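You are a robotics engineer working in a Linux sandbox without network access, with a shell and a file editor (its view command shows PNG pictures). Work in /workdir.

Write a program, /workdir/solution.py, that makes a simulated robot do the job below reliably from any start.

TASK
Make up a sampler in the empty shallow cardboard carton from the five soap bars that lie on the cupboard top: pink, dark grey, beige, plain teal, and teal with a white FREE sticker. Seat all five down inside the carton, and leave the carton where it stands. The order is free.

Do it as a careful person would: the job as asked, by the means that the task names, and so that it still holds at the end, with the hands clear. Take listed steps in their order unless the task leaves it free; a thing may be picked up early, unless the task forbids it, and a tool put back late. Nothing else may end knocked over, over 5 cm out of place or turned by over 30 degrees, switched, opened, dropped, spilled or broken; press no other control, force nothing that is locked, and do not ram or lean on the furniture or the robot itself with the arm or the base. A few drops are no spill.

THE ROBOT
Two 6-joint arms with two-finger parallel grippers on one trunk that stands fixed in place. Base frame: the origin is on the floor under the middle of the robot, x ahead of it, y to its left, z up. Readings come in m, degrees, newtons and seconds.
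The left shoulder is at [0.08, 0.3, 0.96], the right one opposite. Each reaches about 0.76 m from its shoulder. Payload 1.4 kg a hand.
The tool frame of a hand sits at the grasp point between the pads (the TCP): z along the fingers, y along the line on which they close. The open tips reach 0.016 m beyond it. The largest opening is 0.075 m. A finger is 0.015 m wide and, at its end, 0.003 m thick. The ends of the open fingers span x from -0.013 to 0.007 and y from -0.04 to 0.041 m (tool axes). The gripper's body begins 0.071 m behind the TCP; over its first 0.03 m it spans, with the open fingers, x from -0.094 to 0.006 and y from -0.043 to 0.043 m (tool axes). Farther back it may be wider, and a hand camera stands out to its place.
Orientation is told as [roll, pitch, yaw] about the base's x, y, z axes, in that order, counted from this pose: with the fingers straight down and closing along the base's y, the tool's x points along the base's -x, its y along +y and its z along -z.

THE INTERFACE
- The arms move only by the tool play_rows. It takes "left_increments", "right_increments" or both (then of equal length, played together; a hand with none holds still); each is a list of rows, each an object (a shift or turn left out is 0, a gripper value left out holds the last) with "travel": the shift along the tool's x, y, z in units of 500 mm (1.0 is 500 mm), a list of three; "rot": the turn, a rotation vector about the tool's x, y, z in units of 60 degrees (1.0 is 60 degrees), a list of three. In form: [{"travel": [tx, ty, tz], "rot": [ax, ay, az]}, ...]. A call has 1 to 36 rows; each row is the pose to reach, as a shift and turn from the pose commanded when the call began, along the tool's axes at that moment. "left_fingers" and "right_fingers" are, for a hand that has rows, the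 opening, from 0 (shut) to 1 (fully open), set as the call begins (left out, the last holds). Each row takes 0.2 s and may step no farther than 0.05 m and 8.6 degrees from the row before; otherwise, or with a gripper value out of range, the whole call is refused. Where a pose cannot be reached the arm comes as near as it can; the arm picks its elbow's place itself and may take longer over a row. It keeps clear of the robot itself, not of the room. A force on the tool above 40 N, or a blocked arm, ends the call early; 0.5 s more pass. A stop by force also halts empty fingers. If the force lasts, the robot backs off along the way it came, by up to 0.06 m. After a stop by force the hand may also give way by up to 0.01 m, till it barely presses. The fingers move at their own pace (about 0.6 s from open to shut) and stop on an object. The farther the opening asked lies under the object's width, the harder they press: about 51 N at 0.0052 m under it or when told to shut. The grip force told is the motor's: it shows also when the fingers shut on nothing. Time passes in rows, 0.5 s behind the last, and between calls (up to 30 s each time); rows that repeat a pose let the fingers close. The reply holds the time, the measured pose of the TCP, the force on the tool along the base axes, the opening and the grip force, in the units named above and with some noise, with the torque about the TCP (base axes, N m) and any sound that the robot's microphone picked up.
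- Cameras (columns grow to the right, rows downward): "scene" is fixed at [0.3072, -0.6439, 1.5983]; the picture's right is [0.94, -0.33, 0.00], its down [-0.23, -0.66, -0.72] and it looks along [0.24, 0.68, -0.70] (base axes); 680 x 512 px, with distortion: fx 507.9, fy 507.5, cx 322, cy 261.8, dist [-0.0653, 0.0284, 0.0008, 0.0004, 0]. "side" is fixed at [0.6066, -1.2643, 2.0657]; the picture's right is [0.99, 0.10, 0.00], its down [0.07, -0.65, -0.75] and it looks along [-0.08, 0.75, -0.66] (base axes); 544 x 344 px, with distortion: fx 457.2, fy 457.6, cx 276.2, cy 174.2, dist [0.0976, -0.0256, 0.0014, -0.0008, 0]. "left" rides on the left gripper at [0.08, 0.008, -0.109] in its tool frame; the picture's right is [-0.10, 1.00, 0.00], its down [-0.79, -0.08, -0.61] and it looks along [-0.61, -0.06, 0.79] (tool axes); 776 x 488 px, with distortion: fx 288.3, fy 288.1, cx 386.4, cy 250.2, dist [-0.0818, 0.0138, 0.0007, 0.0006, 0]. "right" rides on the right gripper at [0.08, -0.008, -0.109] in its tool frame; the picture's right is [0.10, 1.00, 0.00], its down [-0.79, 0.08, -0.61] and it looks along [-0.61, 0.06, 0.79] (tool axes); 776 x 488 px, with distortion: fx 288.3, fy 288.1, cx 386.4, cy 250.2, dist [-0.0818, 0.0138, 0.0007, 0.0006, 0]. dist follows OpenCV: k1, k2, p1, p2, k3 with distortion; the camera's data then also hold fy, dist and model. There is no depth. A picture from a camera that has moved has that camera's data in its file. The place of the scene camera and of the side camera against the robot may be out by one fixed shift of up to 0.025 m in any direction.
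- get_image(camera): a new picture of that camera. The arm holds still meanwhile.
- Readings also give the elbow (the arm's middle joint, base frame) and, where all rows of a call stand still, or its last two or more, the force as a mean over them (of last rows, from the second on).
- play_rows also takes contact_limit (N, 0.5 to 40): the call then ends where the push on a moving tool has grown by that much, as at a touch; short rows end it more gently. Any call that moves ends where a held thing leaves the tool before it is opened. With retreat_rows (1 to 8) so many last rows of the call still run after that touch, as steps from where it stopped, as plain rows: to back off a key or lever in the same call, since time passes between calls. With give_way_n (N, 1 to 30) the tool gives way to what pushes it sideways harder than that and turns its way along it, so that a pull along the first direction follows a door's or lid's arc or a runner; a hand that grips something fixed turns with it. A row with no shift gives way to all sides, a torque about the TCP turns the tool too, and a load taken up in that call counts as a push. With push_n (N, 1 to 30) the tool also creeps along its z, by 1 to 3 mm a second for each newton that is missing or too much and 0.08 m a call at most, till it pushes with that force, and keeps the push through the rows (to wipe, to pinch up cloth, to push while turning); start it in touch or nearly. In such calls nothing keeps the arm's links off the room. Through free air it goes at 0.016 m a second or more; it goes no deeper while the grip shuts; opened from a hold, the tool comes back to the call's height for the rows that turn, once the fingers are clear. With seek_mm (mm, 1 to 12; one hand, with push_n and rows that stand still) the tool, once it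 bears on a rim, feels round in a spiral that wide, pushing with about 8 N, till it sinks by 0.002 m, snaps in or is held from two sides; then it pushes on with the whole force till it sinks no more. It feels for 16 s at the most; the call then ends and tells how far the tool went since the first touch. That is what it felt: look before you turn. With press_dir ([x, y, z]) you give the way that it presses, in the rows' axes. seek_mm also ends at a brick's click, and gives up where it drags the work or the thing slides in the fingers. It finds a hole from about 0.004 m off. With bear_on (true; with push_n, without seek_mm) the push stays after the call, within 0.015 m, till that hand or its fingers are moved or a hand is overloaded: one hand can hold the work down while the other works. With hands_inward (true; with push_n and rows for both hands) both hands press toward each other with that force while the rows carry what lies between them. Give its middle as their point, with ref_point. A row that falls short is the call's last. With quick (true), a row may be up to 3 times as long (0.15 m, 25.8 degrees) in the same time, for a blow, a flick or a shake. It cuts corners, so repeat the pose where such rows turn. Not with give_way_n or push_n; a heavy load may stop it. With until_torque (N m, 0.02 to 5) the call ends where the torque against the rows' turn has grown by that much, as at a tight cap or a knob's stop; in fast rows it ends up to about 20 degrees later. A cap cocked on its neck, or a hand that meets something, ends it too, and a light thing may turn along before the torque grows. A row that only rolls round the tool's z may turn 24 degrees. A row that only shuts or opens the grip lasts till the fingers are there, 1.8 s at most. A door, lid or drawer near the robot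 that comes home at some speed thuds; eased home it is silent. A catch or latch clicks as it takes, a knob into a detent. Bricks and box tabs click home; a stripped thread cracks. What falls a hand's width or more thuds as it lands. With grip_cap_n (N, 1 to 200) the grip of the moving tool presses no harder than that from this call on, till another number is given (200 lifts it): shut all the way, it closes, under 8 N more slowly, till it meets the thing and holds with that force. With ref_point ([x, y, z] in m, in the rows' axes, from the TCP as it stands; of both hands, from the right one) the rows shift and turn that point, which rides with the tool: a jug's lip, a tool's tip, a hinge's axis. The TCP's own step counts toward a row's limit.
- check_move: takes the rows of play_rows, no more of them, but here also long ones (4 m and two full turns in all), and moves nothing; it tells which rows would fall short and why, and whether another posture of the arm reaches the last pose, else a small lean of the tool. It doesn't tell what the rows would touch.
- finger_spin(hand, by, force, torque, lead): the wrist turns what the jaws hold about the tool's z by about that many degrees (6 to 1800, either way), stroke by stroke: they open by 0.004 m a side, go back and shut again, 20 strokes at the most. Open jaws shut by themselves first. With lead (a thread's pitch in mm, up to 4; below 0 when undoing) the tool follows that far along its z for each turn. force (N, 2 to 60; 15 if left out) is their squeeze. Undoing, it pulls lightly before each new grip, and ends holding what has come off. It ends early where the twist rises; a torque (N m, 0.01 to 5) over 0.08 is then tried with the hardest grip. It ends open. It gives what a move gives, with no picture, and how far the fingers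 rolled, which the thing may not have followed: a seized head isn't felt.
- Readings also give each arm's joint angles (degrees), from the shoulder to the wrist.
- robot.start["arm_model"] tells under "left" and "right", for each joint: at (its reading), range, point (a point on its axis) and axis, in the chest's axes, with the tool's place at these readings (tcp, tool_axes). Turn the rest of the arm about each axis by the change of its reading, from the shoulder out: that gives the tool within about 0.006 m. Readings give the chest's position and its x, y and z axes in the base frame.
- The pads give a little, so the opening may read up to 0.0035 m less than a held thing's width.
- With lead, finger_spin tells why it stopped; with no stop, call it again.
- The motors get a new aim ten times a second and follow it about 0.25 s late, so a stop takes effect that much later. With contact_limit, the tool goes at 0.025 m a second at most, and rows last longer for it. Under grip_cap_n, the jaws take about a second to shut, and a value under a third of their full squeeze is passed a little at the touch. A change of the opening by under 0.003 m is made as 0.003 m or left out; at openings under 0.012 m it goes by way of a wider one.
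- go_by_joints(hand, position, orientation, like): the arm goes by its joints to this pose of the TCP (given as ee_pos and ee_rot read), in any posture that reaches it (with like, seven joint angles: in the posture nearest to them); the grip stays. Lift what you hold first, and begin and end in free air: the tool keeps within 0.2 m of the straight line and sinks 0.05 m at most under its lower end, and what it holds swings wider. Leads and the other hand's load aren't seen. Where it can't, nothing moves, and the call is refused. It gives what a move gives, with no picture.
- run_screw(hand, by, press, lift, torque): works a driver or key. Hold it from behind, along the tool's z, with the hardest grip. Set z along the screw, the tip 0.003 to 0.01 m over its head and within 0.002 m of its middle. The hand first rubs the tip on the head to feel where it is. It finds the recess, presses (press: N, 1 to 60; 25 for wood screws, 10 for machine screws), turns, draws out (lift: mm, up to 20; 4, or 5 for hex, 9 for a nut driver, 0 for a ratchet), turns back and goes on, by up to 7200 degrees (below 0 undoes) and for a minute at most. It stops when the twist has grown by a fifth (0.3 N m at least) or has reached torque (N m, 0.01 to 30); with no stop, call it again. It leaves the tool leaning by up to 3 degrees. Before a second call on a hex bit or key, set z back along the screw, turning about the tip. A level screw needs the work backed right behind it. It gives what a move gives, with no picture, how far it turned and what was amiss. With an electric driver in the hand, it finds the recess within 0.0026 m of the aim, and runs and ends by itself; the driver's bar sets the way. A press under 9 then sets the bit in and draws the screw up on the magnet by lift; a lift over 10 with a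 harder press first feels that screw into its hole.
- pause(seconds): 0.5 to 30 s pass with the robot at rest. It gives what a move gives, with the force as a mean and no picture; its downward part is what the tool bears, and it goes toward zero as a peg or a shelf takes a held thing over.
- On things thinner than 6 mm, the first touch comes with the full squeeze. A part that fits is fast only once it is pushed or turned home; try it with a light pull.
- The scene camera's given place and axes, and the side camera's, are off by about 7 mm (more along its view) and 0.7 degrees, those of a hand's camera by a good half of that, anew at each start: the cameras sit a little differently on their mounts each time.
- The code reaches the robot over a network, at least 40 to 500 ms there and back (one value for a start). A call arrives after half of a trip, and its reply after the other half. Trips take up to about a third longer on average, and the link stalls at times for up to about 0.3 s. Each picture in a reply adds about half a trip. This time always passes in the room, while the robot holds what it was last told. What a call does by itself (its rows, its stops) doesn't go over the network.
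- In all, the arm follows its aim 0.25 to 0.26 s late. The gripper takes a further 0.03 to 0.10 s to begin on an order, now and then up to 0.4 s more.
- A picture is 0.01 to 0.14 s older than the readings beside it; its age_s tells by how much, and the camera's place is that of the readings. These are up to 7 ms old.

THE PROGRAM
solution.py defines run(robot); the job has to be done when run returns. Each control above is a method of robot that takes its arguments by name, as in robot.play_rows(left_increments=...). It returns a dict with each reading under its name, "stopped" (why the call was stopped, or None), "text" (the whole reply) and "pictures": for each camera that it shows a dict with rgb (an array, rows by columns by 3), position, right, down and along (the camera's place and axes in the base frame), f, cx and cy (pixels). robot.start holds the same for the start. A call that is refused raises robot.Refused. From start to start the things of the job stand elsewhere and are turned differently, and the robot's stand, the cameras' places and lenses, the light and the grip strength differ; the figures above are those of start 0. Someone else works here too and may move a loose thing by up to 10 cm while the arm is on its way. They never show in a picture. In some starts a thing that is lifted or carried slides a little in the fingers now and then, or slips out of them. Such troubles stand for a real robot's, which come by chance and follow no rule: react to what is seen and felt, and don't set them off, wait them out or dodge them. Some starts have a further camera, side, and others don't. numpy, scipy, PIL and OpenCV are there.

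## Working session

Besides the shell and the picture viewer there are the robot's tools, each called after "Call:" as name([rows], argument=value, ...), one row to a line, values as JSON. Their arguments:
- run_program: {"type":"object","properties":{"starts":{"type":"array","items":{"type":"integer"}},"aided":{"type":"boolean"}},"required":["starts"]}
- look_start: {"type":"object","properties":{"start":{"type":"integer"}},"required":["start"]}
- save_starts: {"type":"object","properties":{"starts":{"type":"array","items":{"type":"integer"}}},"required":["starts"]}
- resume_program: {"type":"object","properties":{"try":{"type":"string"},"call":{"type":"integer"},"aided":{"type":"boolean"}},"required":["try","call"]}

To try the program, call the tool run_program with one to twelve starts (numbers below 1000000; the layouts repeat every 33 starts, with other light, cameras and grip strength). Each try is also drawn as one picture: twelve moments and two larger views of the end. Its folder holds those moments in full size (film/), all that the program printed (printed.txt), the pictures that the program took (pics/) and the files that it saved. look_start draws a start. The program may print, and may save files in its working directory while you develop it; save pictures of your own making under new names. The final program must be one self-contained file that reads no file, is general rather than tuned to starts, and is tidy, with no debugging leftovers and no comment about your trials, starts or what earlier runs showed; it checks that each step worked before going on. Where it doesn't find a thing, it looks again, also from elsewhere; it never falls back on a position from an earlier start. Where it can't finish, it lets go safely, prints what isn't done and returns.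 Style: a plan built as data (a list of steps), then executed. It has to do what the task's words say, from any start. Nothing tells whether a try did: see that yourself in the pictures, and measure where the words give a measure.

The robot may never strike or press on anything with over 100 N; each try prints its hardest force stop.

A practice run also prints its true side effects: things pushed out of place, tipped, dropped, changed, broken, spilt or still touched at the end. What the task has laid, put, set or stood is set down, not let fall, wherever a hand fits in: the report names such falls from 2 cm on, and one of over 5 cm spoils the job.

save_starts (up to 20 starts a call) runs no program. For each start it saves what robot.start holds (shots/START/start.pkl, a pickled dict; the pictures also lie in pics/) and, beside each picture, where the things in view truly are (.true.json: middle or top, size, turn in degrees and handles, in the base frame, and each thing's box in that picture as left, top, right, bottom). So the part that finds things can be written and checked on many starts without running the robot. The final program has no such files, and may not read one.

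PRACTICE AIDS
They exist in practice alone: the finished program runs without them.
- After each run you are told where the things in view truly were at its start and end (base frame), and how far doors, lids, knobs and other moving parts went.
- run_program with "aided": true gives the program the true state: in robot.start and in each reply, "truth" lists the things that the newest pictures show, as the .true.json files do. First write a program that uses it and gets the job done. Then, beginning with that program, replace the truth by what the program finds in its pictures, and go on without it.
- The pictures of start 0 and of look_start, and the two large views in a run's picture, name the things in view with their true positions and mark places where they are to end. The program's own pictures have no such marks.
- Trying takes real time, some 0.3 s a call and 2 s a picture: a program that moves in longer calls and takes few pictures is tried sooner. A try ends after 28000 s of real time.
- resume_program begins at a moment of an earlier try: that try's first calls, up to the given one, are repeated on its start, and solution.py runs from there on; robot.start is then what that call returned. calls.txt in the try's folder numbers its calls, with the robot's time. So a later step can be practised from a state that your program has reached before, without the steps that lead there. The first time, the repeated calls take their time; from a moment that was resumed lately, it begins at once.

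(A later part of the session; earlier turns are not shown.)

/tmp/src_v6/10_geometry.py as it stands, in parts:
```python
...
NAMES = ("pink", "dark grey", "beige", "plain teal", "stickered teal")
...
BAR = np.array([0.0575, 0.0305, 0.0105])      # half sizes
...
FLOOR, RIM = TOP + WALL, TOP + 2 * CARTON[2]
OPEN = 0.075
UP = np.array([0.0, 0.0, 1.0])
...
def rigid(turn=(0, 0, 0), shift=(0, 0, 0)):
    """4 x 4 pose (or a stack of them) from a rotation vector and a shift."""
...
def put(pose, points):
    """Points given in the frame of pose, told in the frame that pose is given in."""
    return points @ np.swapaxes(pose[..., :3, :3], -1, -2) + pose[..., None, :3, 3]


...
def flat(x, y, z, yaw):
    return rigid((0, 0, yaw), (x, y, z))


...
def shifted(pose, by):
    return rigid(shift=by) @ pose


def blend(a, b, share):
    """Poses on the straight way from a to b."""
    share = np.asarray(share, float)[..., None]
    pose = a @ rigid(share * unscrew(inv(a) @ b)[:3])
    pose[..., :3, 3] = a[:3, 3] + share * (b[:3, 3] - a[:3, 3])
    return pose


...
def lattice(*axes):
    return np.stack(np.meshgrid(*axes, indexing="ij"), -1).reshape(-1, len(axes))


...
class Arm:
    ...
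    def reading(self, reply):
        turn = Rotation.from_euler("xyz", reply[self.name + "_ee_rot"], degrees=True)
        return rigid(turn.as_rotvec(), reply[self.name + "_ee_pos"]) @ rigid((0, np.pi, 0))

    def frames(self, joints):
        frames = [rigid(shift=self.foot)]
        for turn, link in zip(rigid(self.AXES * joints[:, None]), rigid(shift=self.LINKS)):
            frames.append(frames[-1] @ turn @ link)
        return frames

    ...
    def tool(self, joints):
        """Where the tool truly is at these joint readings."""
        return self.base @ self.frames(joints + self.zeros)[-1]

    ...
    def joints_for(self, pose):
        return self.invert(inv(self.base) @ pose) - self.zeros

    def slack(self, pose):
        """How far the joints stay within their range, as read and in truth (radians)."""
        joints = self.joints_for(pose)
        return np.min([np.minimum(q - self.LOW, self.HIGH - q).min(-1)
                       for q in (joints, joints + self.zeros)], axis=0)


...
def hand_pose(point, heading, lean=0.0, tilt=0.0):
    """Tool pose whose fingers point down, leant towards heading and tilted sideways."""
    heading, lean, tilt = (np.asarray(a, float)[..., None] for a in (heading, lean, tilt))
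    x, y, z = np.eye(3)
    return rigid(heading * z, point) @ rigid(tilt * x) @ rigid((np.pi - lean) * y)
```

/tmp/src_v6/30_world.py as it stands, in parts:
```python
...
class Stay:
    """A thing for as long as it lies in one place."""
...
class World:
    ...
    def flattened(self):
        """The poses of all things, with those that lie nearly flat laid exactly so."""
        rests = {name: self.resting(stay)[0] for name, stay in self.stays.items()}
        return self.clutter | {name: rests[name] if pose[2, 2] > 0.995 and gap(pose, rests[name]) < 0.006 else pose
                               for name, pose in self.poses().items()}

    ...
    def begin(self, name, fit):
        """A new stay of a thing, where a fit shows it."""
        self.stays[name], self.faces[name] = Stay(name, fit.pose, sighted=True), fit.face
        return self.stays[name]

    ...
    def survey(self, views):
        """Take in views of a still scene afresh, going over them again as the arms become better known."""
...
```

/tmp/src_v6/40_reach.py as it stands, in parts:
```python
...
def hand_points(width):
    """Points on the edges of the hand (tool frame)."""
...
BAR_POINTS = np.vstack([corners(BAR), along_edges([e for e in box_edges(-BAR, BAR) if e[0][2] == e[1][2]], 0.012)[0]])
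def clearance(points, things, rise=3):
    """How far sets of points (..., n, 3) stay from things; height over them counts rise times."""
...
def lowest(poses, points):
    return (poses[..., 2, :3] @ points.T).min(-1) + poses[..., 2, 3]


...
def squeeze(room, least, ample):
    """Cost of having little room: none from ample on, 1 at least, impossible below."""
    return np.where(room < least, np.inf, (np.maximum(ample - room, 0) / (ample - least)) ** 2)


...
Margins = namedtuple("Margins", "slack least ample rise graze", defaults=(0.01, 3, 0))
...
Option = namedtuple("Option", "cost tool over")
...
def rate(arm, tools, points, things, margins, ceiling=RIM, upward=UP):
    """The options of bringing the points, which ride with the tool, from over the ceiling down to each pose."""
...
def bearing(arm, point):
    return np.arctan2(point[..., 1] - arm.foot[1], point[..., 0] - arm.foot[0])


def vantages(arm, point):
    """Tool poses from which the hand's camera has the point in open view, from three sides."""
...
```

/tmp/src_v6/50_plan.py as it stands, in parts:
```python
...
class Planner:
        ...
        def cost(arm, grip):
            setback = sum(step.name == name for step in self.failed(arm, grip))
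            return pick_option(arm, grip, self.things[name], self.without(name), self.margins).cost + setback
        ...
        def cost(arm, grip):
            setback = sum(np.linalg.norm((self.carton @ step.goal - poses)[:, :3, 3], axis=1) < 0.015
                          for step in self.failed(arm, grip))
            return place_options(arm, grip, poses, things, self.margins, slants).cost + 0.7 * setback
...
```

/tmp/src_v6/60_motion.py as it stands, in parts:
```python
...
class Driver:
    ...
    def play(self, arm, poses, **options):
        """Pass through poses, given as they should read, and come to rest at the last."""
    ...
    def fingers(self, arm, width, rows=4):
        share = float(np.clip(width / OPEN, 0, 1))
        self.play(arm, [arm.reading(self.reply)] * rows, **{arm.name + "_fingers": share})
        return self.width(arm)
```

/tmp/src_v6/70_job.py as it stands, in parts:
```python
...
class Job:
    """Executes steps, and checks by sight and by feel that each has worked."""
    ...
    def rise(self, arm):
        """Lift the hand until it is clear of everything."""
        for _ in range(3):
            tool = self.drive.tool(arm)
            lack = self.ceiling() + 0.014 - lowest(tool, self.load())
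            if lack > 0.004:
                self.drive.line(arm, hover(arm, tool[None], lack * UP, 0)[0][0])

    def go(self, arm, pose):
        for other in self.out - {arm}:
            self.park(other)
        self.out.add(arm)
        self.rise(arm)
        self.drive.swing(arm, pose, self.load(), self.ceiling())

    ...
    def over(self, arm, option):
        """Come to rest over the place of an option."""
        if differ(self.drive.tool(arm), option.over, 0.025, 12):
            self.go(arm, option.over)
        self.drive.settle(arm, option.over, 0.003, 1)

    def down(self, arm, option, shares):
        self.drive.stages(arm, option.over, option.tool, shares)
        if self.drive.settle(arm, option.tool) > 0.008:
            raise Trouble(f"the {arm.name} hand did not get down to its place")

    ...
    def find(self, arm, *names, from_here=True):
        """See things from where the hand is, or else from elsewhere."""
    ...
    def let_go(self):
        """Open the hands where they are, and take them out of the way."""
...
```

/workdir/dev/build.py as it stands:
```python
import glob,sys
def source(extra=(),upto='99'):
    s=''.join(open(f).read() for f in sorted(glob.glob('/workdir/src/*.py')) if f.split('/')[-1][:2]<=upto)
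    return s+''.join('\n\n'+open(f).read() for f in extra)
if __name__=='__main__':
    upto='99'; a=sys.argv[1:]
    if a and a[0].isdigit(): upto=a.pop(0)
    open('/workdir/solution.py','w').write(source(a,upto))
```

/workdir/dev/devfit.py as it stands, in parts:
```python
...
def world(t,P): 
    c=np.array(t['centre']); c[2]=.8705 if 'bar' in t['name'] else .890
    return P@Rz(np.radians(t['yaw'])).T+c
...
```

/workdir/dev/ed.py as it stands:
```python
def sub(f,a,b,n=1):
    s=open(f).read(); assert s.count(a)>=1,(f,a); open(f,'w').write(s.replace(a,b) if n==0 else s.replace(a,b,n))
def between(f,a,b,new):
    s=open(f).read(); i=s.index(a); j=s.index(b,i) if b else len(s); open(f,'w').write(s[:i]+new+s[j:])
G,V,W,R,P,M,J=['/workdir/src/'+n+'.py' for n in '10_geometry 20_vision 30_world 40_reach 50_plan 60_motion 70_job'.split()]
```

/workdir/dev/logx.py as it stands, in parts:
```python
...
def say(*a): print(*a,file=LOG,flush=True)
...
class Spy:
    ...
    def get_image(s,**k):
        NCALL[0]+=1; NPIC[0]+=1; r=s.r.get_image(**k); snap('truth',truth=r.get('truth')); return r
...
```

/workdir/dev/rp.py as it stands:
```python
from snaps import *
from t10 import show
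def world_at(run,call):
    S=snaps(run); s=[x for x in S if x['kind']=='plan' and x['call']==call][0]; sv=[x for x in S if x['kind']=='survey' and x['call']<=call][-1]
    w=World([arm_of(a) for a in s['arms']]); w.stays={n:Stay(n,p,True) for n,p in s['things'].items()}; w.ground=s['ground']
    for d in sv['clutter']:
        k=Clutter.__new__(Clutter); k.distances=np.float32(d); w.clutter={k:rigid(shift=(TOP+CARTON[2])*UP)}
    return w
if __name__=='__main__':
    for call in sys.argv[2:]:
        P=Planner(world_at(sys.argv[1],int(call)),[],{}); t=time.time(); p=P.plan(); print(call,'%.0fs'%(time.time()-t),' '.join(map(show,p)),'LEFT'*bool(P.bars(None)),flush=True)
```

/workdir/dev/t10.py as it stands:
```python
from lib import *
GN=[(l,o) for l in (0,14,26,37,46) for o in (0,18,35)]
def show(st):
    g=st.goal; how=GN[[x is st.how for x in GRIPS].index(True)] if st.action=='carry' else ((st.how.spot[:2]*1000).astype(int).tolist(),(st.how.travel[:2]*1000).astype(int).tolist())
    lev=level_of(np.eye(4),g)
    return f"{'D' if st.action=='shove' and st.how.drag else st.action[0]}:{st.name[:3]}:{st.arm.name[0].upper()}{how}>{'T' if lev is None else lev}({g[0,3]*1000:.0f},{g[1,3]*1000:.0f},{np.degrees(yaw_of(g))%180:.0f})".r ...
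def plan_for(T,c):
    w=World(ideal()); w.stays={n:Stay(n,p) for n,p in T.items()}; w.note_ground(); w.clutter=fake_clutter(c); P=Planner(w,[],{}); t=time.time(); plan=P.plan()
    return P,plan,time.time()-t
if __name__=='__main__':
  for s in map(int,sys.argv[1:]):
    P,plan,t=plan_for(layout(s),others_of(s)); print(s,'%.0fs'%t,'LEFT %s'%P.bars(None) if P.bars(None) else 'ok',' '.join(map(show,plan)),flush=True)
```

Call:
run_program(starts=[20,21,22,23,24,25])

```text
start 20: the program ran to its end; ended at 335 s after 204 calls; force stops 0; side effects: none; picture: runs/028_start20/film.png
truly, at the start (base frame, m): soap bar middle [0.455, 0.172, 0.87], turned 166.0 degrees; soap carton middle [0.541, -0.032, 0.891], turned 43.0 degrees; soap bar middle [0.486, -0.336, 0.87], turned -167.0 degrees; soap bar middle [0.447, 0.303, 0.87], turned -36.0 degrees; soap bar middle [0.652, 0.203, 0.87], turned 105.0 degrees; stickered soap bar middle [0.48, -0.25, 0.87], turned 0.0 degrees; right cupboard door middle [0.381, -0.474, 0.67], turned to 0.0 degrees (shut 0.0, open 108.0); kitchen scale middle [0.55, -0.56, 0.869], turned -90.0 degrees; left cupboard door middle [0.381, 0.074, 0.67], turned to 0.0 degrees (shut 0.0, open 108.0); rubber stamp middle [0.752, -0.4, 0.899], turned -90.0 degrees
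truly, at the end (base frame, m): soap bar middle [0.485, -0.097, 0.874], turned 134.0 degrees; soap carton middle [0.541, -0.032, 0.891], turned 44.0 degrees; soap bar middle [0.547, -0.036, 0.874], turned 133.0 degrees; soap bar middle [0.603, 0.024, 0.874], turned -46.0 degrees; soap bar middle [0.495, -0.073, 0.895], turned 119.0 degrees; stickered soap bar middle [0.58, -0.007, 0.895], turned 28.0 degrees; kitchen scale tare button middle [0.464, -0.615, 0.879], slid to -0.0 (shut 0.0, open 0.002); kitchen scale middle [0.55, -0.56, 0.869], turned -90.0 degrees; right cupboard door middle [0.381, -0.474, 0.67], turned to 0.0 degrees (shut 0.0, open 108.0)
truly, parts that move: right cupboard door turns from 0 (shut) to 108 (open) degrees: 0 at the start, 0 to 0 on the way, 0 at the end; left cupboard door turns from 0 (shut) to 108 (open) degrees: 0 at the start, 0 to 0 on the way, 0 at the end; kitchen scale tare button slides from 0 (shut) to 2 (open) mm: -0 at the start, -0 to -0 on the way, -0 at the end
All five bars are seated in the carton.

start 21: the program ran to its end; ended at 561 s after 331 calls; force stops 0; side effects: none; picture: runs/028_start21/film.png
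truly, at the start (base frame, m): soap bar middle [0.542, 0.23, 0.87], turned -5.0 degrees; soap carton middle [0.651, 0.021, 0.891], turned -163.0 degrees; soap bar middle [0.495, -0.325, 0.87], turned 44.0 degrees; soap bar middle [0.51, 0.344, 0.87], turned -34.0 degrees; soap bar middle [0.737, 0.355, 0.87], turned 9.0 degrees; stickered soap bar middle [0.544, -0.186, 0.87], turned 20.0 degrees; right cupboard door middle [0.431, -0.424, 0.67], turned to 0.0 degrees (shut 0.0, open 108.0); left cupboard door middle [0.431, 0.124, 0.67], turned to 0.0 degrees (shut 0.0, open 108.0); kitchen scale tare button middle [0.514, -0.565, 0.879], slid to -0.0 (shut 0.0, open 0.002); kitchen scale middle [0.6, -0.51, 0.869], turned -90.0 degrees; rubber stamp middle [0.802, -0.35, 0.899], turned -90.0 degrees
truly, at the end (base frame, m): soap bar middle [0.732, 0.051, 0.874], turned -67.0 degrees; soap carton middle [0.652, 0.021, 0.891], turned -163.0 degrees; soap bar middle [0.603, -0.01, 0.895], turned 17.0 degrees; soap bar middle [0.67, 0.017, 0.874], turned -73.0 degrees; soap bar middle [0.599, -0.004, 0.874], turned -73.0 degrees; stickered soap bar middle [0.701, 0.033, 0.895], turned -58.0 degrees; kitchen scale tare button middle [0.514, -0.565, 0.879], slid to -0.0 (shut 0.0, open 0.002); kitchen scale middle [0.6, -0.51, 0.869], turned -90.0 degrees
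truly, parts that move: right cupboard door turns from 0 (shut) to 108 (open) degrees: 0 at the start, 0 to 0 on the way, 0 at the end; left cupboard door turns from 0 (shut) to 108 (open) degrees: 0 at the start, 0 to 0 on the way, 0 at the end; kitchen scale tare button slides from 0 (shut) to 2 (open) mm: -0 at the start, -0 to -0 on the way, -0 at the end
Planning anew: the pink is not where it was.
All five bars are seated in the carton.

start 22: the program ran to its end; ended at 1254 s after 502 calls; force stops 0; side effects: none; picture: runs/028_start22/film.png
truly, at the start (base frame, m): soap bar middle [0.485, 0.091, 0.87], turned 108.0 degrees; soap carton middle [0.639, -0.019, 0.891], turned -94.0 degrees; soap bar middle [0.546, -0.342, 0.87], turned 164.0 degrees; soap bar middle [0.55, 0.292, 0.87], turned 150.0 degrees; soap bar middle [0.79, 0.23, 0.87], turned 20.0 degrees; stickered soap bar middle [0.53, -0.25, 0.87], turned 0.0 degrees; right cupboard door middle [0.431, -0.474, 0.67], turned to 0.0 degrees (shut 0.0, open 108.0); left cupboard door middle [0.431, 0.074, 0.67], turned to 0.0 degrees (shut 0.0, open 108.0); kitchen scale middle [0.6, -0.56, 0.869], turned -90.0 degrees; kitchen scale tare button middle [0.514, -0.615, 0.879], slid to -0.0 (shut 0.0, open 0.002); rubber stamp middle [0.802, -0.4, 0.899], turned -90.0 degrees
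truly, at the end (base frame, m): soap bar middle [0.644, -0.065, 0.895], turned -2.0 degrees; soap carton middle [0.639, -0.019, 0.891], turned -94.0 degrees; soap bar middle [0.647, -0.015, 0.874], turned 176.0 degrees; soap bar middle [0.649, 0.051, 0.874], turned 177.0 degrees; soap bar middle [0.79, 0.23, 0.87], turned 20.0 degrees; stickered soap bar middle [0.643, -0.095, 0.874], turned -2.0 degrees; kitchen scale tare button middle [0.514, -0.615, 0.879], slid to -0.0 (shut 0.0, open 0.002); kitchen scale middle [0.6, -0.56, 0.869], turned -90.0 degrees
truly, parts that move: right cupboard door turns from 0 (shut) to 108 (open) degrees: 0 at the start, 0 to 0 on the way, 0 at the end; left cupboard door turns from 0 (shut) to 108 (open) degrees: 0 at the start, 0 to 0 on the way, 0 at the end; kitchen scale tare button slides from 0 (shut) to 2 (open) mm: -0 at the start, -0 to -0 on the way, -0 at the end
Planning anew: the plain teal is not where it was.
Planning anew: the plain teal is not where it was.
Planning anew: the plain teal is not where it was.
Planning anew: the plain teal is not where it was.
Planning anew: the plain teal is not where it was.
Planning anew: the plain teal is not where it was.
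Planning anew: the plain teal is not where it was.
Planning anew: the plain teal is not where it was.
Planning anew: the plain teal is not where it was.
Planning anew: the plain teal is not where it was.
Planning anew: the plain teal is not where it was.
Planning anew: the plain teal is not where it was.
Planning anew: the plain teal is not where it was.
Not seated in the carton: plain teal.

start 23: the program ran to its end; ended at 454 s after 248 calls; force stops 0; side effects: none; picture: runs/028_start23/film.png
truly, at the start (base frame, m): soap bar middle [0.386, 0.2, 0.87], turned 176.0 degrees; soap carton middle [0.522, -0.026, 0.891], turned -100.0 degrees; soap bar middle [0.544, -0.333, 0.87], turned -49.0 degrees; soap bar middle [0.549, 0.3, 0.87], turned -111.0 degrees; soap bar middle [0.666, 0.209, 0.87], turned -76.0 degrees; stickered soap bar middle [0.427, -0.252, 0.87], turned -83.0 degrees; right cupboard door middle [0.331, -0.424, 0.67], turned to 0.0 degrees (shut 0.0, open 108.0); kitchen scale tare button middle [0.414, -0.565, 0.879], slid to -0.0 (shut 0.0, open 0.002); left cupboard door middle [0.331, 0.124, 0.67], turned to 0.0 degrees (shut 0.0, open 108.0); kitchen scale middle [0.5, -0.51, 0.869], turned -90.0 degrees; rubber stamp middle [0.702, -0.35, 0.899], turned -90.0 degrees
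truly, at the end (base frame, m): soap bar middle [0.515, -0.112, 0.874], turned 170.0 degrees; soap carton middle [0.522, -0.026, 0.891], turned -100.0 degrees; soap bar middle [0.532, -0.026, 0.874], turned -10.0 degrees; soap bar middle [0.544, 0.055, 0.874], turned 170.0 degrees; soap bar middle [0.533, 0.027, 0.895], turned -84.0 degrees; stickered soap bar middle [0.511, -0.087, 0.895], turned 5.0 degrees; kitchen scale tare button middle [0.414, -0.565, 0.879], slid to -0.0 (shut 0.0, open 0.002); kitchen scale middle [0.5, -0.51, 0.869], turned -90.0 degrees; right cupboard door middle [0.331, -0.424, 0.67], turned to 0.0 degrees (shut 0.0, open 108.0)
truly, parts that move: right cupboard door turns from 0 (shut) to 108 (open) degrees: 0 at the start, 0 to 0 on the way, 0 at the end; kitchen scale tare button slides from 0 (shut) to 2 (open) mm: -0 at the start, -0 to -0 on the way, -0 at the end; left cupboard door turns from 0 (shut) to 108 (open) degrees: 0 at the start, 0 to 0 on the way, 0 at the end
Planning anew: the right arm was stopped: stopped in row 4 (right hand): the held thing left the tool; the commanded pose is now the measured one.
All five bars are seated in the carton.

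start 24: the program ran to its end; ended at 583 s after 346 calls; force stops 0; side effects: none; picture: runs/028_start24/film.png
truly, at the start (base frame, m): soap bar middle [0.483, 0.167, 0.87], turned -96.0 degrees; soap carton middle [0.55, -0.04, 0.891], turned -90.0 degrees; soap bar middle [0.605, -0.419, 0.87], turned 175.0 degrees; soap bar middle [0.617, 0.286, 0.87], turned -142.0 degrees; soap bar middle [0.731, 0.118, 0.87], turned 47.0 degrees; stickered soap bar middle [0.538, -0.238, 0.87], turned 23.0 degrees; right cupboard door middle [0.431, -0.474, 0.67], turned to 0.0 degrees (shut 0.0, open 108.0); left cupboard door middle [0.431, 0.074, 0.67], turned to 0.0 degrees (shut 0.0, open 108.0); kitchen scale middle [0.6, -0.56, 0.869], turned -90.0 degrees; kitchen scale tare button middle [0.514, -0.615, 0.879], slid to -0.0 (shut 0.0, open 0.002); rubber stamp middle [0.802, -0.4, 0.899], turned -90.0 degrees
truly, at the end (base frame, m): soap bar middle [0.557, -0.04, 0.874], turned 0.0 degrees; soap carton middle [0.55, -0.04, 0.891], turned -90.0 degrees; soap bar middle [0.55, -0.101, 0.895], turned -165.0 degrees; soap bar middle [0.559, 0.042, 0.874], turned -180.0 degrees; soap bar middle [0.55, 0.016, 0.895], turned 91.0 degrees; stickered soap bar middle [0.546, -0.124, 0.874], turned -2.0 degrees; kitchen scale tare button middle [0.514, -0.615, 0.879], slid to -0.0 (shut 0.0, open 0.002); kitchen scale middle [0.6, -0.56, 0.869], turned -90.0 degrees
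truly, parts that move: right cupboard door turns from 0 (shut) to 108 (open) degrees: 0 at the start, 0 to 0 on the way, 0 at the end; left cupboard door turns from 0 (shut) to 108 (open) degrees: 0 at the start, 0 to 0 on the way, 0 at the end; kitchen scale tare button slides from 0 (shut) to 2 (open) mm: -0 at the start, -0 to -0 on the way, -0 at the end
Planning anew: the plain teal bar did not slide.
Planning anew: the plain teal bar did not slide.
All five bars are seated in the carton.

start 25: the program ran to its end; ended at 433 s after 246 calls; force stops 0; side effects: none; picture: runs/028_start25/film.png
truly, at the start (base frame, m): soap bar middle [0.574, 0.123, 0.87], turned 88.0 degrees; soap carton middle [0.543, -0.073, 0.891], turned 21.0 degrees; soap bar middle [0.448, -0.383, 0.87], turned 40.0 degrees; soap bar middle [0.55, 0.296, 0.87], turned 65.0 degrees; soap bar middle [0.693, 0.176, 0.87], turned -137.0 degrees; stickered soap bar middle [0.48, -0.25, 0.87], turned 0.0 degrees; right cupboard door middle [0.381, -0.474, 0.67], turned to 0.0 degrees (shut 0.0, open 108.0); kitchen scale middle [0.55, -0.56, 0.869], turned -90.0 degrees; left cupboard door middle [0.381, 0.074, 0.67], turned to 0.0 degrees (shut 0.0, open 108.0); kitchen scale tare button middle [0.464, -0.615, 0.879], slid to -0.0 (shut 0.0, open 0.002); rubber stamp middle [0.752, -0.4, 0.899], turned -90.0 degrees
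truly, at the end (base frame, m): soap bar middle [0.561, -0.066, 0.895], turned 126.0 degrees; soap carton middle [0.543, -0.073, 0.891], turned 21.0 degrees; soap bar middle [0.553, -0.073, 0.874], turned 111.0 degrees; soap bar middle [0.468, -0.099, 0.874], turned -69.0 degrees; soap bar middle [0.476, -0.099, 0.895], turned 127.0 degrees; stickered soap bar middle [0.62, -0.051, 0.874], turned 111.0 degrees; kitchen scale tare button middle [0.464, -0.615, 0.879], slid to -0.0 (shut 0.0, open 0.002); kitchen scale middle [0.55, -0.56, 0.869], turned -90.0 degrees
truly, parts that move: right cupboard door turns from 0 (shut) to 108 (open) degrees: 0 at the start, 0 to 0 on the way, 0 at the end; left cupboard door turns from 0 (shut) to 108 (open) degrees: 0 at the start, 0 to 0 on the way, 0 at the end; kitchen scale tare button slides from 0 (shut) to 2 (open) mm: -0 at the start, -0 to -0 on the way, -0 at the end
All five bars are seated in the carton.
```

```bash
cd /workdir; sed -n '1,4p' runs/028_start22/log.txt | cut -c1-260; grep -vE 'down|up w|release' runs/028_start22/log.txt | sed -n '/s:pla/,$p' | grep -A14 -m2 'STEP.*pla' | cut -c1-230; echo; grep -E 'STEP|HUNT|SURVEY|TROUBLE|END|Error|done' runs/028_start21/log.txt | cut -c1-200; echo;  grep -E 'STEP|HUNT|SURVEY|TROUBLE|END|Error|done' runs/028_start24/log.txt | cut -c1-200
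```

```text
SURVEY #28 62s tpsbc pc tbc tc tpbc tpsbcd pscd scd scd tc tscd psbc t(790,227,870|19) p(485,90,870|108) s(527,-252,871|-0) b(550,291,871|149) c(637,-21,890|86) d(542,-343,871|164)
PLAN #28 8s c:bei:L(46,35)>0(70,-7,90) c:dar:R(46,0)>0(0,-7,90) c:sti:R(37,0)>0(-76,-7,90) c:pin:R(46,0)>1(-47,-7,90) s:pla:L([-27,-42],[-68,58])>T(287,-85,75)
STEP #28 t=116 c:bei:L(46,35)>0(70,-7,90)
  look #31 p1.0 b1.1 c1.1 wob 1.6
STEP #149 t=296 s:pla:L([-27,-42],[-68,58])>T(287,-85,75)
  TROUBLE #149 Trouble the plain teal is not where it was w 0.0745
SURVEY #176 23s cbptd cbd cd cbptd cbptd cbptd cbp cp cbp cbpt cbptd cbpd c(637,-20,889|86) b(648,50,874|176) p(642,-67,895|-3) t(790,228,870|19) d(646,-15,873|176) s(641,-97,874|-2)
PLAN #176 1s s:pla:L([-27,-42],[-68,58])>T(287,-85,75)
STEP #176 t=362 s:pla:L([-27,-42],[-68,58])>T(287,-85,75)
  TROUBLE #176 Trouble the plain teal is not where it was w 0.0745
SURVEY #203 23s cbptd cb cd cbptd cbptd cbptd cbp cbp cbp cbpt cbptd cbpd c(637,-20,889|86) b(648,49,874|176) p(642,-67,895|-3) t(790,228,870|19) d(646,-16,874|176) s(641,-97,874|-3)
PLAN #203 1s s:pla:L([-27,-42],[-68,58])>T(287,-85,75)
STEP #203 t=435 s:pla:L([-27,-42],[-68,58])>T(287,-85,75)
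  TROUBLE #203 Trouble the plain teal is not where it was w 0.0745
SURVEY #230 22s cbptd cbd cd cbptd cbptd cbptd cbp cp cbp cbpt cbptd cbpd c(637,-20,890|86) b(648,49,874|176) p(642,-67,895|-3) t(790,228,870|19) d(646,-16,874|176) s(641,-97,874|-3)
PLAN #230 1s s:pla:L([-27,-42],[-68,58])>T(287,-85,75)
STEP #230 t=510 s:pla:L([-27,-42],[-68,58])>T(287,-85,75)
  TROUBLE #230 Trouble the plain teal is not where it was w 0.0745
SURVEY #257 21s bpctd bcd cd bpctd bpctd bpctd bpc bpc bpc bpct bpctd bpcd b(648,49,874|176) p(642,-67,895|-3) c(638,-20,890|86) t(790,228,870|19) d(647,-16,874|176) s(641,-97,874|-2)
PLAN #257 1s s:pla:L([-27,-42],[-68,58])>T(287,-85,75)
STEP #257 t=586 s:pla:L([-27,-42],[-68,58])>T(287,-85,75)
  TROUBLE #257 Trouble the plain teal is not where it was w 0.0745
SURVEY #284 20s pbctd bc cd pbctd pbctd pbctd pbc pc pbc pbct pbctd pbcd p(642,-67,895|-3) b(648,49,874|176) c(638,-21,890|86) t(790,227,870|19) d(647,-16,874|176) s(641,-98,874|-3)

SURVEY #28 52s csptb cpb cptb ct cptb csptd cspd csd csd c csd cspb c(651,22,890|17) s(545,-186,870|21) p(542,230,870|-5) t(737,355,870|9) b(510,344,871|-34) d(496,-324,870|44)
STEP #28 t=114 c:pin:L(46,0)>0(-53,-7,90)
  done True (-52,-5,-15|-90) carton (651,22,890|17)
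STEP #64 t=170 s:pin:L([-27,-14],[34,21])>0(-14,0,85)
  done False (-14,-1,-15|-86) carton (651,22,890|17)
STEP #85 t=195 s:pin:R([-29,-8],[37,14])>0(26,-2,87)
  done True (24,-3,-16|-93) carton (651,22,890|17)
STEP #107 t=222 s:pin:L([-28,-10],[38,9])>0(64,-1,94)
  done False (59,2,-16|-79) carton (651,22,890|17)
STEP #129 t=252 s:pin:L([-29,-8],[26,13])>0(88,2,91)
  TROUBLE #146 Trouble the pink is not where it was w 0.0745
SURVEY #173 23s cpstb cptb ctb cpt cptb cpstd cpsd cpsd csd cp cpsd cpsb c(652,22,890|17) p(732,52,874|-67) s(545,-185,870|21) t(737,356,870|9) b(510,345,871|-34) d(496,-324,870|44)
STEP #173 t=334 c:bei:L(46,18)>0(12,-7,90)
  done False (17,-9,-16|-89) carton (652,22,890|17)
STEP #206 t=389 c:pla:L(46,35)>0(-58,-7,90)
  done True (-57,-10,-16|-89) carton (652,23,890|17)
STEP #236 t=428 c:sti:R(26,0)>T(-160,-142,123)
  done True (-157,-142,-19|-57) carton (652,22,890|17)
STEP #268 t=475 c:sti:L(46,35)>1(44,0,105)
  done False (50,-1,6|-75) carton (652,23,890|17)
STEP #298 t=519 c:dar:R(46,0)>1(-57,-17,0)
  done True (-56,-16,6|1) carton (652,23,890|17)
END #331 t=563

SURVEY #28 54s cbp tcp tcbp tcb tcbp cbp tcbsd csd csd tcd tcsd tcps t(720,120,870|47) c(539,-38,890|90) b(606,288,871|-142) p(472,169,871|-97) s(527,-237,870|23) d(592,-416,871|175)
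STEP #28 t=136 c:bei:L(37,0)>0(82,-7,90)
  done False (83,-12,-17|90) carton (539,-40,890|90)
STEP #60 t=195 c:pin:L(46,0)>0(-0,-7,90)
  done True (-0,-6,-15|-90) carton (539,-39,890|90)
STEP #88 t=236 c:sti:R(26,0)>0(-82,7,90)
  done True (-84,4,-15|-92) carton (540,-38,890|90)
STEP #122 t=279 c:dar:R(26,0)>1(-62,0,105)
  done True (-62,1,7|105) carton (539,-38,890|90)
STEP #153 t=314 s:pla:L([24,55],[-57,-17])>T(135,-148,160)
  done False (130,-164,-20|-24) carton (539,-38,890|90)
STEP #175 t=350 D:pla:L([0,0],[0,80])>T(191,-164,156)
  TROUBLE #193 Outdated the plain teal bar did not slide w 0.0748
STEP #195 t=384 D:pla:L([0,0],[0,80])>T(187,-162,156)
  TROUBLE #213 Outdated the plain teal bar did not slide w 0.0745
STEP #215 t=421 s:pla:L([43,24],[-36,47])>T(156,-139,3)
  done False (129,-148,-19|-11) carton (539,-37,890|90)
STEP #239 t=454 s:pla:L([37,33],[-68,58])>T(172,-109,27)
  done False (158,-105,-19|14) carton (539,-36,890|90)
STEP #264 t=496 s:pla:L([-29,-7],[43,41])>T(193,-150,2)
  done False (170,-146,-19|-6) carton (539,-36,890|90)
STEP #284 t=525 s:pla:L([34,36],[-72,53])>T(210,-103,32)
  done False (197,-100,-19|30) carton (539,-35,890|90)
STEP #308 t=555 c:pla:L(46,0)>1(47,0,0)
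  done False (56,0,7|1) carton (538,-35,890|90)
END #346 t=602
```

```bash
cd /workdir; sed -n '/STEP #129/,/SURVEY/p' runs/028_start21/log.txt | cut -c1-200;  sed -n '/STEP #153/,/STEP #308/p' runs/028_start24/log.txt | grep -v look | cut -c1-200
```

```text
STEP #129 t=252 s:pin:L([-29,-8],[26,13])>0(88,2,91)
  look #131 c1.6 s1.3 p1.7 wob 3.3
  look #135 c1.3 p2.2 wob 2.5
  down #139 cost 1.4 lean 47 slack 0.27 0,0,4 1,1,-2 -1,0,-3 0,1,-1 F [-8.   3.7  0.3]
  up w 0.0000 1,2,-2 1,-2,1 1,0,-3 | stroke 1,-1,2 0,-3,5 -2,0,-2
  TROUBLE #146 Trouble the pink is not where it was w 0.0745
SURVEY #173 23s cpstb cptb ctb cpt cptb cpstd cpsd cpsd csd cp cpsd cpsb c(652,22,890|17) p(732,52,874|-67) s(545,-185,870|21) t(737,356,870|9) b(510,345,871|-34) d(496,-324,870|44)
STEP #153 t=314 s:pla:L([24,55],[-57,-17])>T(135,-148,160)
  down #165 cost 1.3 lean 59 slack 0.22 1,0,-1 0,-1,-2 0,0,1 1,0,4 1,1,0 -1,-1,-5 F [ 8.7 -0.1 -1.2]
  up w 0.0000 -4,-1,-9 1,0,0 1,-1,1 | stroke 1,1,2 1,2,3 2,0,3 0,0,-1
  done False (130,-164,-20|-24) carton (539,-38,890|90)
PLAN #175 3s D:pla:L([0,0],[0,80])>T(191,-164,156)
STEP #175 t=350 D:pla:L([0,0],[0,80])>T(191,-164,156)
  down #187 cost 2.0 lean 50 slack 0.07 2,0,5 -1,0,4 1,1,3 0,-1,7 1,0,-2 -1,1,-1 F [-9.4  2.9 -1.9]
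  TROUBLE #193 Outdated the plain teal bar did not slide w 0.0748
PLAN #195 4s D:pla:L([0,0],[0,80])>T(187,-162,156)
STEP #195 t=384 D:pla:L([0,0],[0,80])>T(187,-162,156)
  down #205 cost 2.1 lean 50 slack 0.05 3,0,-5 -2,1,-6 2,-1,15 0,-1,-1 F [-5.5  2.1 -0.1]
  TROUBLE #213 Outdated the plain teal bar did not slide w 0.0745
PLAN #215 5s s:pla:L([43,24],[-36,47])>T(156,-139,3)
STEP #215 t=421 s:pla:L([43,24],[-36,47])>T(156,-139,3)
  down #227 cost 5.3 lean 56 slack -0.02 0,0,-1 -1,1,-1 1,-2,-1 1,1,5 0,-1,1 -1,1,-2 F [-10.2   2.6   0.9]
  up w 0.0000 -5,5,-11 -1,-2,11 1,-1,-14 -3,1,-4 | stroke 1,0,0 2,-1,4 2,-2,5 2,-1,4
  done False (129,-148,-19|-11) carton (539,-37,890|90)
PLAN #239 1s s:pla:L([37,33],[-68,58])>T(172,-109,27)
STEP #239 t=454 s:pla:L([37,33],[-68,58])>T(172,-109,27)
  down #251 cost 2.4 lean 50 slack 0.03 3,0,6 -2,1,2 1,0,-3 -1,0,1 -1,0,-1 1,-1,-2 F [-0.6 -0.8  0.6]
  up w 0.0000 -6,3,-19 -4,0,-5 1,0,-1 | stroke 0,0,-4 1,-1,4 1,0,4 3,-1,5 1,0,5 2,-1,5 1,-1,4
  done False (158,-105,-19|14) carton (539,-36,890|90)
PLAN #264 12s s:pla:L([-29,-7],[43,41])>T(193,-150,2)
STEP #264 t=496 s:pla:L([-29,-7],[43,41])>T(193,-150,2)
  down #274 cost 1.0 lean 38 slack 0.67 -2,0,-1 0,1,0 0,-1,3 1,0,0 F [ 0.6 -0.5  1.5]
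  up w 0.0000 -2,5,-9 2,-3,14 | stroke -1,0,-2 0,0,0 0,-1,2 2,0,3 1,-1,1
  done False (170,-146,-19|-6) carton (539,-36,890|90)
PLAN #284 1s s:pla:L([34,36],[-72,53])>T(210,-103,32)
STEP #284 t=525 s:pla:L([34,36],[-72,53])>T(210,-103,32)
  down #295 cost 1.9 lean 44 slack 0.19 -1,0,5 2,0,6 -2,1,-10 1,-1,4 0,0,-1 F [-3.5  0.7  0.7]
  up w 0.0000 -9,1,-18 0,-1,4 0,0,-3 | stroke 0,-1,0 1,0,1 2,0,3 2,0,3 1,0,4 2,0,4 2,1,2
  done False (197,-100,-19|30) carton (539,-35,890|90)
PLAN #308 1s c:pla:L(46,0)>1(47,0,0)
STEP #308 t=555 c:pla:L(46,0)>1(47,0,0)
```

View /workdir/runs/028_start24/film.png

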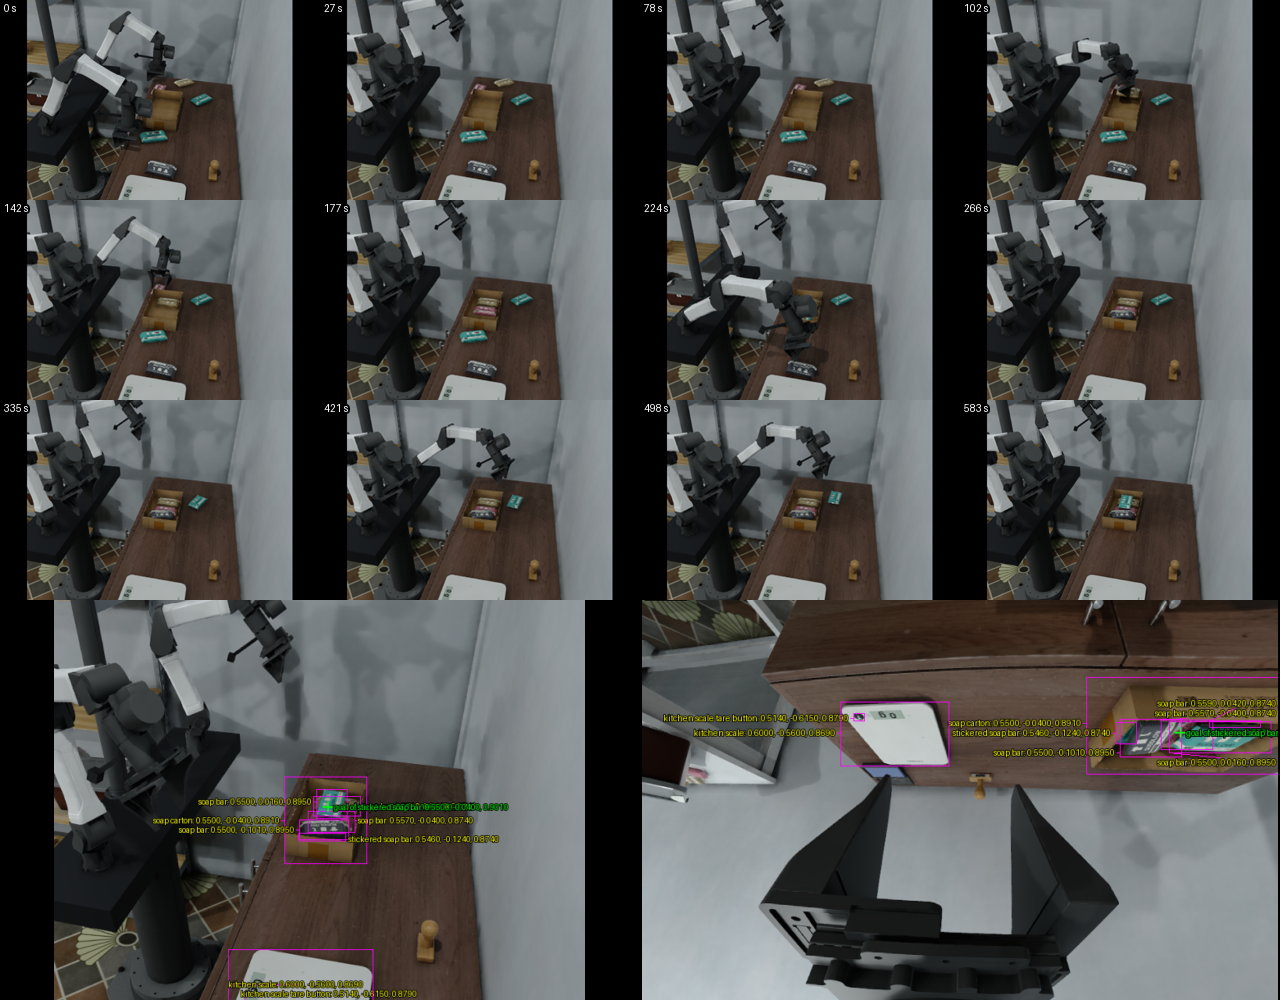

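```bash
cd /workdir/dev; python3 - <<'E'
from ed import *
between(R,'def vantages(arm, point):',None,'''def vantages(arm, point):
    """Tool poses from which the hand's camera has the point in open view, from three sides."""
    for heading in bearing(arm, point) + np.radians([0, 30, -30]):
        for distance, slant in lattice((0.26, 0.31, 0.36, 0.42), np.radians(np.arange(22, 63, 8))):
            ray = np.array([np.sin(slant) * np.cos(heading), np.sin(slant) * np.sin(heading), -np.cos(slant)])
            pose = hand_pose((0, 0, 0), heading, slant - np.radians(17))
            pose = shifted(pose, point - distance * ray - (pose @ arm.mount)[:3, 3])
            if arm.slack(pose) > 0.05 and lowest(pose, hand_points(OPEN)) > RIM + 0.025:
                yield pose
                break
''')
E
python3 - <<'E'
import sys; sys.path.insert(0,'/workdir/dev')
from rp import *
w=world_at('028_start22',28); a=w.arms[0]
for p in [(.7,.23),(.74,.1),(.79,.23),(.84,.2),(.88,.1),(.75,0),(.85,0),(.35,0),(.3,.3),(.4,.55),(.7,-.2),(.7,-.4)]:
    print(p,[(np.round(t[:3,3]*100).astype(int).tolist(),int(np.degrees(np.arccos(-t[2,2])))) for t in vantages(a,np.r_[p,.87])])
E
cat > dragz.py <<'E'
def run(robot):
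    robot=Spy(robot); job=Job(robot); job.survey(); D=job.drive
    def truth(arm,near):
        r=robot.get_image(camera=arm.name); b=[np.r_[np.array(t['centre'])*1000,t['yaw']] for t in r['truth'] if 'bar' in t['name']]
        return min(b,key=lambda c:np.linalg.norm(c[:3]-near*1000))
    tips=hand_points(0.0); tips=tips[tips[:,2]>-.03]
    trials=[(50,0,2,180),(42,0,2,180),(56,0,2,180),(50,0,7,180),(42,0,2,90),(50,0,7,90),(35,0,2,90),(50,0,-6,180),(50,15,2,180),(42,0,7,180),(20,0,2,90),(56,0,7,180)]; k=0
    for name in list(NAMES)*5:
        if k>=len(trials): break
        lean,roll,N,ang=trials[k]
        try:
            T=job.world.flattened(); bar=T[name]; arm=job.world.arms[int(bar[1,3]<0)]; others={n:p for n,p in T.items() if n!=name}; best=None
            for sg in (1,-1):
                c=bar[:3,3]+BAR[2]*UP; tr=.06*flat(0,0,0,bearing(arm,c)+sg*np.radians(ang))[:3,0]
                room=clearance(put(shifted(bar,tr),BAR_POINTS),others)
                if cv2.pointPolygonTest(job.world.ground,tuple((c+tr)[:2]),True)<0.0: continue
                t=hand_pose(c,bearing(arm,c),np.radians(lean))@rigid(np.radians(roll)*UP); p=put(t,tips); t=shifted(t,c-p[p[:,2].argmin()]+.003*UP)
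                o=rate(arm,np.array([t,shifted(t,tr)]),hand_points(0.0),others,Margins(.02,.006,.02,1)); cost=o.cost.max()+squeeze(room,.002,.03)
                if np.isfinite(cost) and (best is None or cost<best[0]): best=(cost,o,tr)
            if best is None: continue
            k+=1; _,o,tr=best; begin,end=[Option(*(c[i] for c in o)) for i in (0,1)]
            job.find(arm,name,from_here=False); t0=truth(arm,bar[:3,3])
            job.go(arm,begin.over); D.fingers(arm,0,1); job.over(arm,begin); job.down(arm,begin,(.3,.6,.85,1))
            r0=arm.reading(D.reply); p0=D.tool(arm); r1=arm.frames(arm.joints_for(end.tool))[-1]
            if N>0: D.play(arm,[r0]*8+list(blend(r0,r1,np.arange(1,17)/16)),push_n=N,press_dir=(-r0[2,:3]).tolist())
            else:
                dn=(N-3)*UP/1000; D.play(arm,[shifted(r0,dn)]*3+list(shifted(blend(r0,r1,np.arange(1,17)/16),dn)))
            F=np.array(D.reply[arm.name+'_force']); mv=(D.tool(arm)-p0)[:3,3]*1000
            job.rise(arm); D.fingers(arm,OPEN,1); job.world.stays[name]=Stay(name,shifted(bar,tr/2))
            job.find(arm,name,from_here=False); t1=truth(arm,job.things[name][:3,3])
            say('DRAG',name,arm.name,trials[k-1],'at',t0,'travel',tr*1000,'tool',mv,'F',F,'bar',t1-t0)
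        except Trouble as e: say('trouble',e); job.let_go(); job.survey()
E
python3 build.py logx.py dragz.py
```

```text
(0.7, 0.23) [([62, 23, 98], 37), ([62, 18, 97], 45), ([62, 28, 97], 45)]
(0.74, 0.1) [([65, 12, 97], 45), ([51, 4, 105], 45), ([61, 23, 102], 45)]
(0.79, 0.23) [([65, 24, 99], 45)]
(0.84, 0.2) [([60, 22, 105], 45)]
(0.88, 0.1) []
(0.75, 0) [([58, 7, 102], 45)]
(0.85, 0) []
(0.35, 0) [([33, 1, 101], 13), ([32, 0, 101], 13), ([34, 2, 101], 13)]
(0.3, 0.3) [([29, 29, 101], 4), ([30, 29, 101], 4), ([29, 30, 101], 4)]
(0.4, 0.55) [([38, 53, 101], 13), ([40, 52, 101], 13), ([37, 54, 101], 13)]
(0.7, -0.2) []
(0.7, -0.4) []
```

Call:
run_program(starts=[21], aided=true)

```text
start 21: the program ran to its end; ended at 402 s after 231 calls; force stops 0; side effects: none; picture: runs/029_start21/film.png
truly, at the start (base frame, m): soap bar middle [0.542, 0.23, 0.87], turned -5.0 degrees; soap carton middle [0.651, 0.021, 0.891], turned -163.0 degrees; soap bar middle [0.495, -0.325, 0.87], turned 44.0 degrees; soap bar middle [0.51, 0.344, 0.87], turned -34.0 degrees; soap bar middle [0.737, 0.355, 0.87], turned 9.0 degrees; stickered soap bar middle [0.544, -0.186, 0.87], turned 20.0 degrees; right cupboard door middle [0.431, -0.424, 0.67], turned to 0.0 degrees (shut 0.0, open 108.0); left cupboard door middle [0.431, 0.124, 0.67], turned to 0.0 degrees (shut 0.0, open 108.0); kitchen scale tare button middle [0.514, -0.565, 0.879], slid to -0.0 (shut 0.0, open 0.002); kitchen scale middle [0.6, -0.51, 0.869], turned -90.0 degrees; rubber stamp middle [0.802, -0.35, 0.899], turned -90.0 degrees
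truly, at the end (base frame, m): soap bar middle [0.546, 0.204, 0.87], turned -7.0 degrees; soap carton middle [0.651, 0.021, 0.891], turned -163.0 degrees; soap bar middle [0.494, -0.325, 0.87], turned 44.0 degrees; soap bar middle [0.51, 0.344, 0.87], turned -34.0 degrees; soap bar middle [0.737, 0.355, 0.87], turned 9.0 degrees; stickered soap bar middle [0.547, -0.185, 0.87], turned 20.0 degrees; kitchen scale tare button middle [0.514, -0.565, 0.879], slid to -0.0 (shut 0.0, open 0.002); left cupboard door middle [0.431, 0.124, 0.67], turned to 0.0 degrees (shut 0.0, open 108.0); kitchen scale middle [0.6, -0.51, 0.869], turned -90.0 degrees
truly, parts that move: right cupboard door turns from 0 (shut) to 108 (open) degrees: 0 at the start, 0 to 0 on the way, 0 at the end; left cupboard door turns from 0 (shut) to 108 (open) degrees: 0 at the start, 0 to 0 on the way, 0 at the end; kitchen scale tare button slides from 0 (shut) to 2 (open) mm: -0 at the start, -0 to -0 on the way, -0 at the end
```

```bash
cd /workdir; grep -E 'DRAG|skip|trouble' runs/029_start21/log.txt | cut -c1-220
```

```text
DRAG pink left (50, 0, 2, 180) at [542. 230. 870.  -5.] travel [-59.4   8.5   0. ] tool [-23.3   1.7  -8. ] F [2.9 0.3 5.7] bar [0. 0. 0. 0.]
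DRAG dark grey right (42, 0, 2, 180) at [ 495. -325.  870.   44.] travel [-59.9   3.4   0. ] tool [-29.4   0.7  -6.5] F [ 2.8 -1.   4.8] bar [0. 0. 0. 0.]
DRAG beige left (56, 0, 2, 180) at [510. 344. 870. -34.] travel [-59.7  -5.9   0. ] tool [-27.5  -2.2  -7.9] F [2.2 0.4 5.2] bar [0. 0. 0. 0.]
DRAG stickered teal right (50, 0, 7, 180) at [ 544. -186.  870.   20.] travel [-58.4 -13.8   0. ] tool [-18.6  -5.9 -12.9] F [2. 0. 8.] bar [0. 0. 0. 0.]
DRAG pink left (42, 0, 2, 90) at [542. 230. 870.  -5.] travel [ -8.4 -59.4  -0. ] tool [ -6.9 -62.8 -24.9] F [0.3 0.1 2.1] bar [ 2. -9.  0.  0.]
DRAG pink left (50, 0, 7, 90) at [544. 221. 870.  -5.] travel [ -9.5 -59.2  -0. ] tool [  7.6 -42.8 -27.2] F [-3.9  5.5  8.9] bar [0. 0. 0. 0.]
DRAG pink left (35, 0, 2, 90) at [544. 221. 870.  -5.] travel [ -9.6 -59.2  -0. ] tool [ -7.8 -59.5 -25.9] F [0.3 0.6 1.5] bar [ 2. -7.  0.  0.]
DRAG dark grey right (50, 0, -6, 180) at [ 495. -325.  870.   44.] travel [-59.9   3.4   0. ] tool [-58.9   1.2  -5.3] F [ 3.1  0.4 -1.5] bar [-1.  0.  0.  0.]
DRAG beige left (50, 15, 2, 180) at [510. 344. 870. -34.] travel [-59.7  -5.8   0. ] tool [-24.2  -2.1  -8.2] F [2.5 0.4 5.4] bar [0. 0. 0. 0.]
DRAG stickered teal right (42, 0, 7, 180) at [ 544. -186.  870.   20.] travel [-58.4 -13.7   0. ] tool [-14.4  -2.7  -9.1] F [2.7 0.2 6.4] bar [3. 1. 0. 0.]
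DRAG pink left (20, 0, 2, 90) at [546. 214. 870.  -5.] travel [-10.4 -59.1  -0. ] tool [ -9.3 -57.  -24.1] F [ 0.5 -0.4  1.5] bar [  0. -10.   0.  -2.]
DRAG beige left (56, 0, 7, 180) at [510. 344. 870. -34.] travel [-59.7  -5.9   0. ] tool [-19.5  -2.1  -8. ] F [0.7 0.6 6.5] bar [0. 0. 0. 0.]
```

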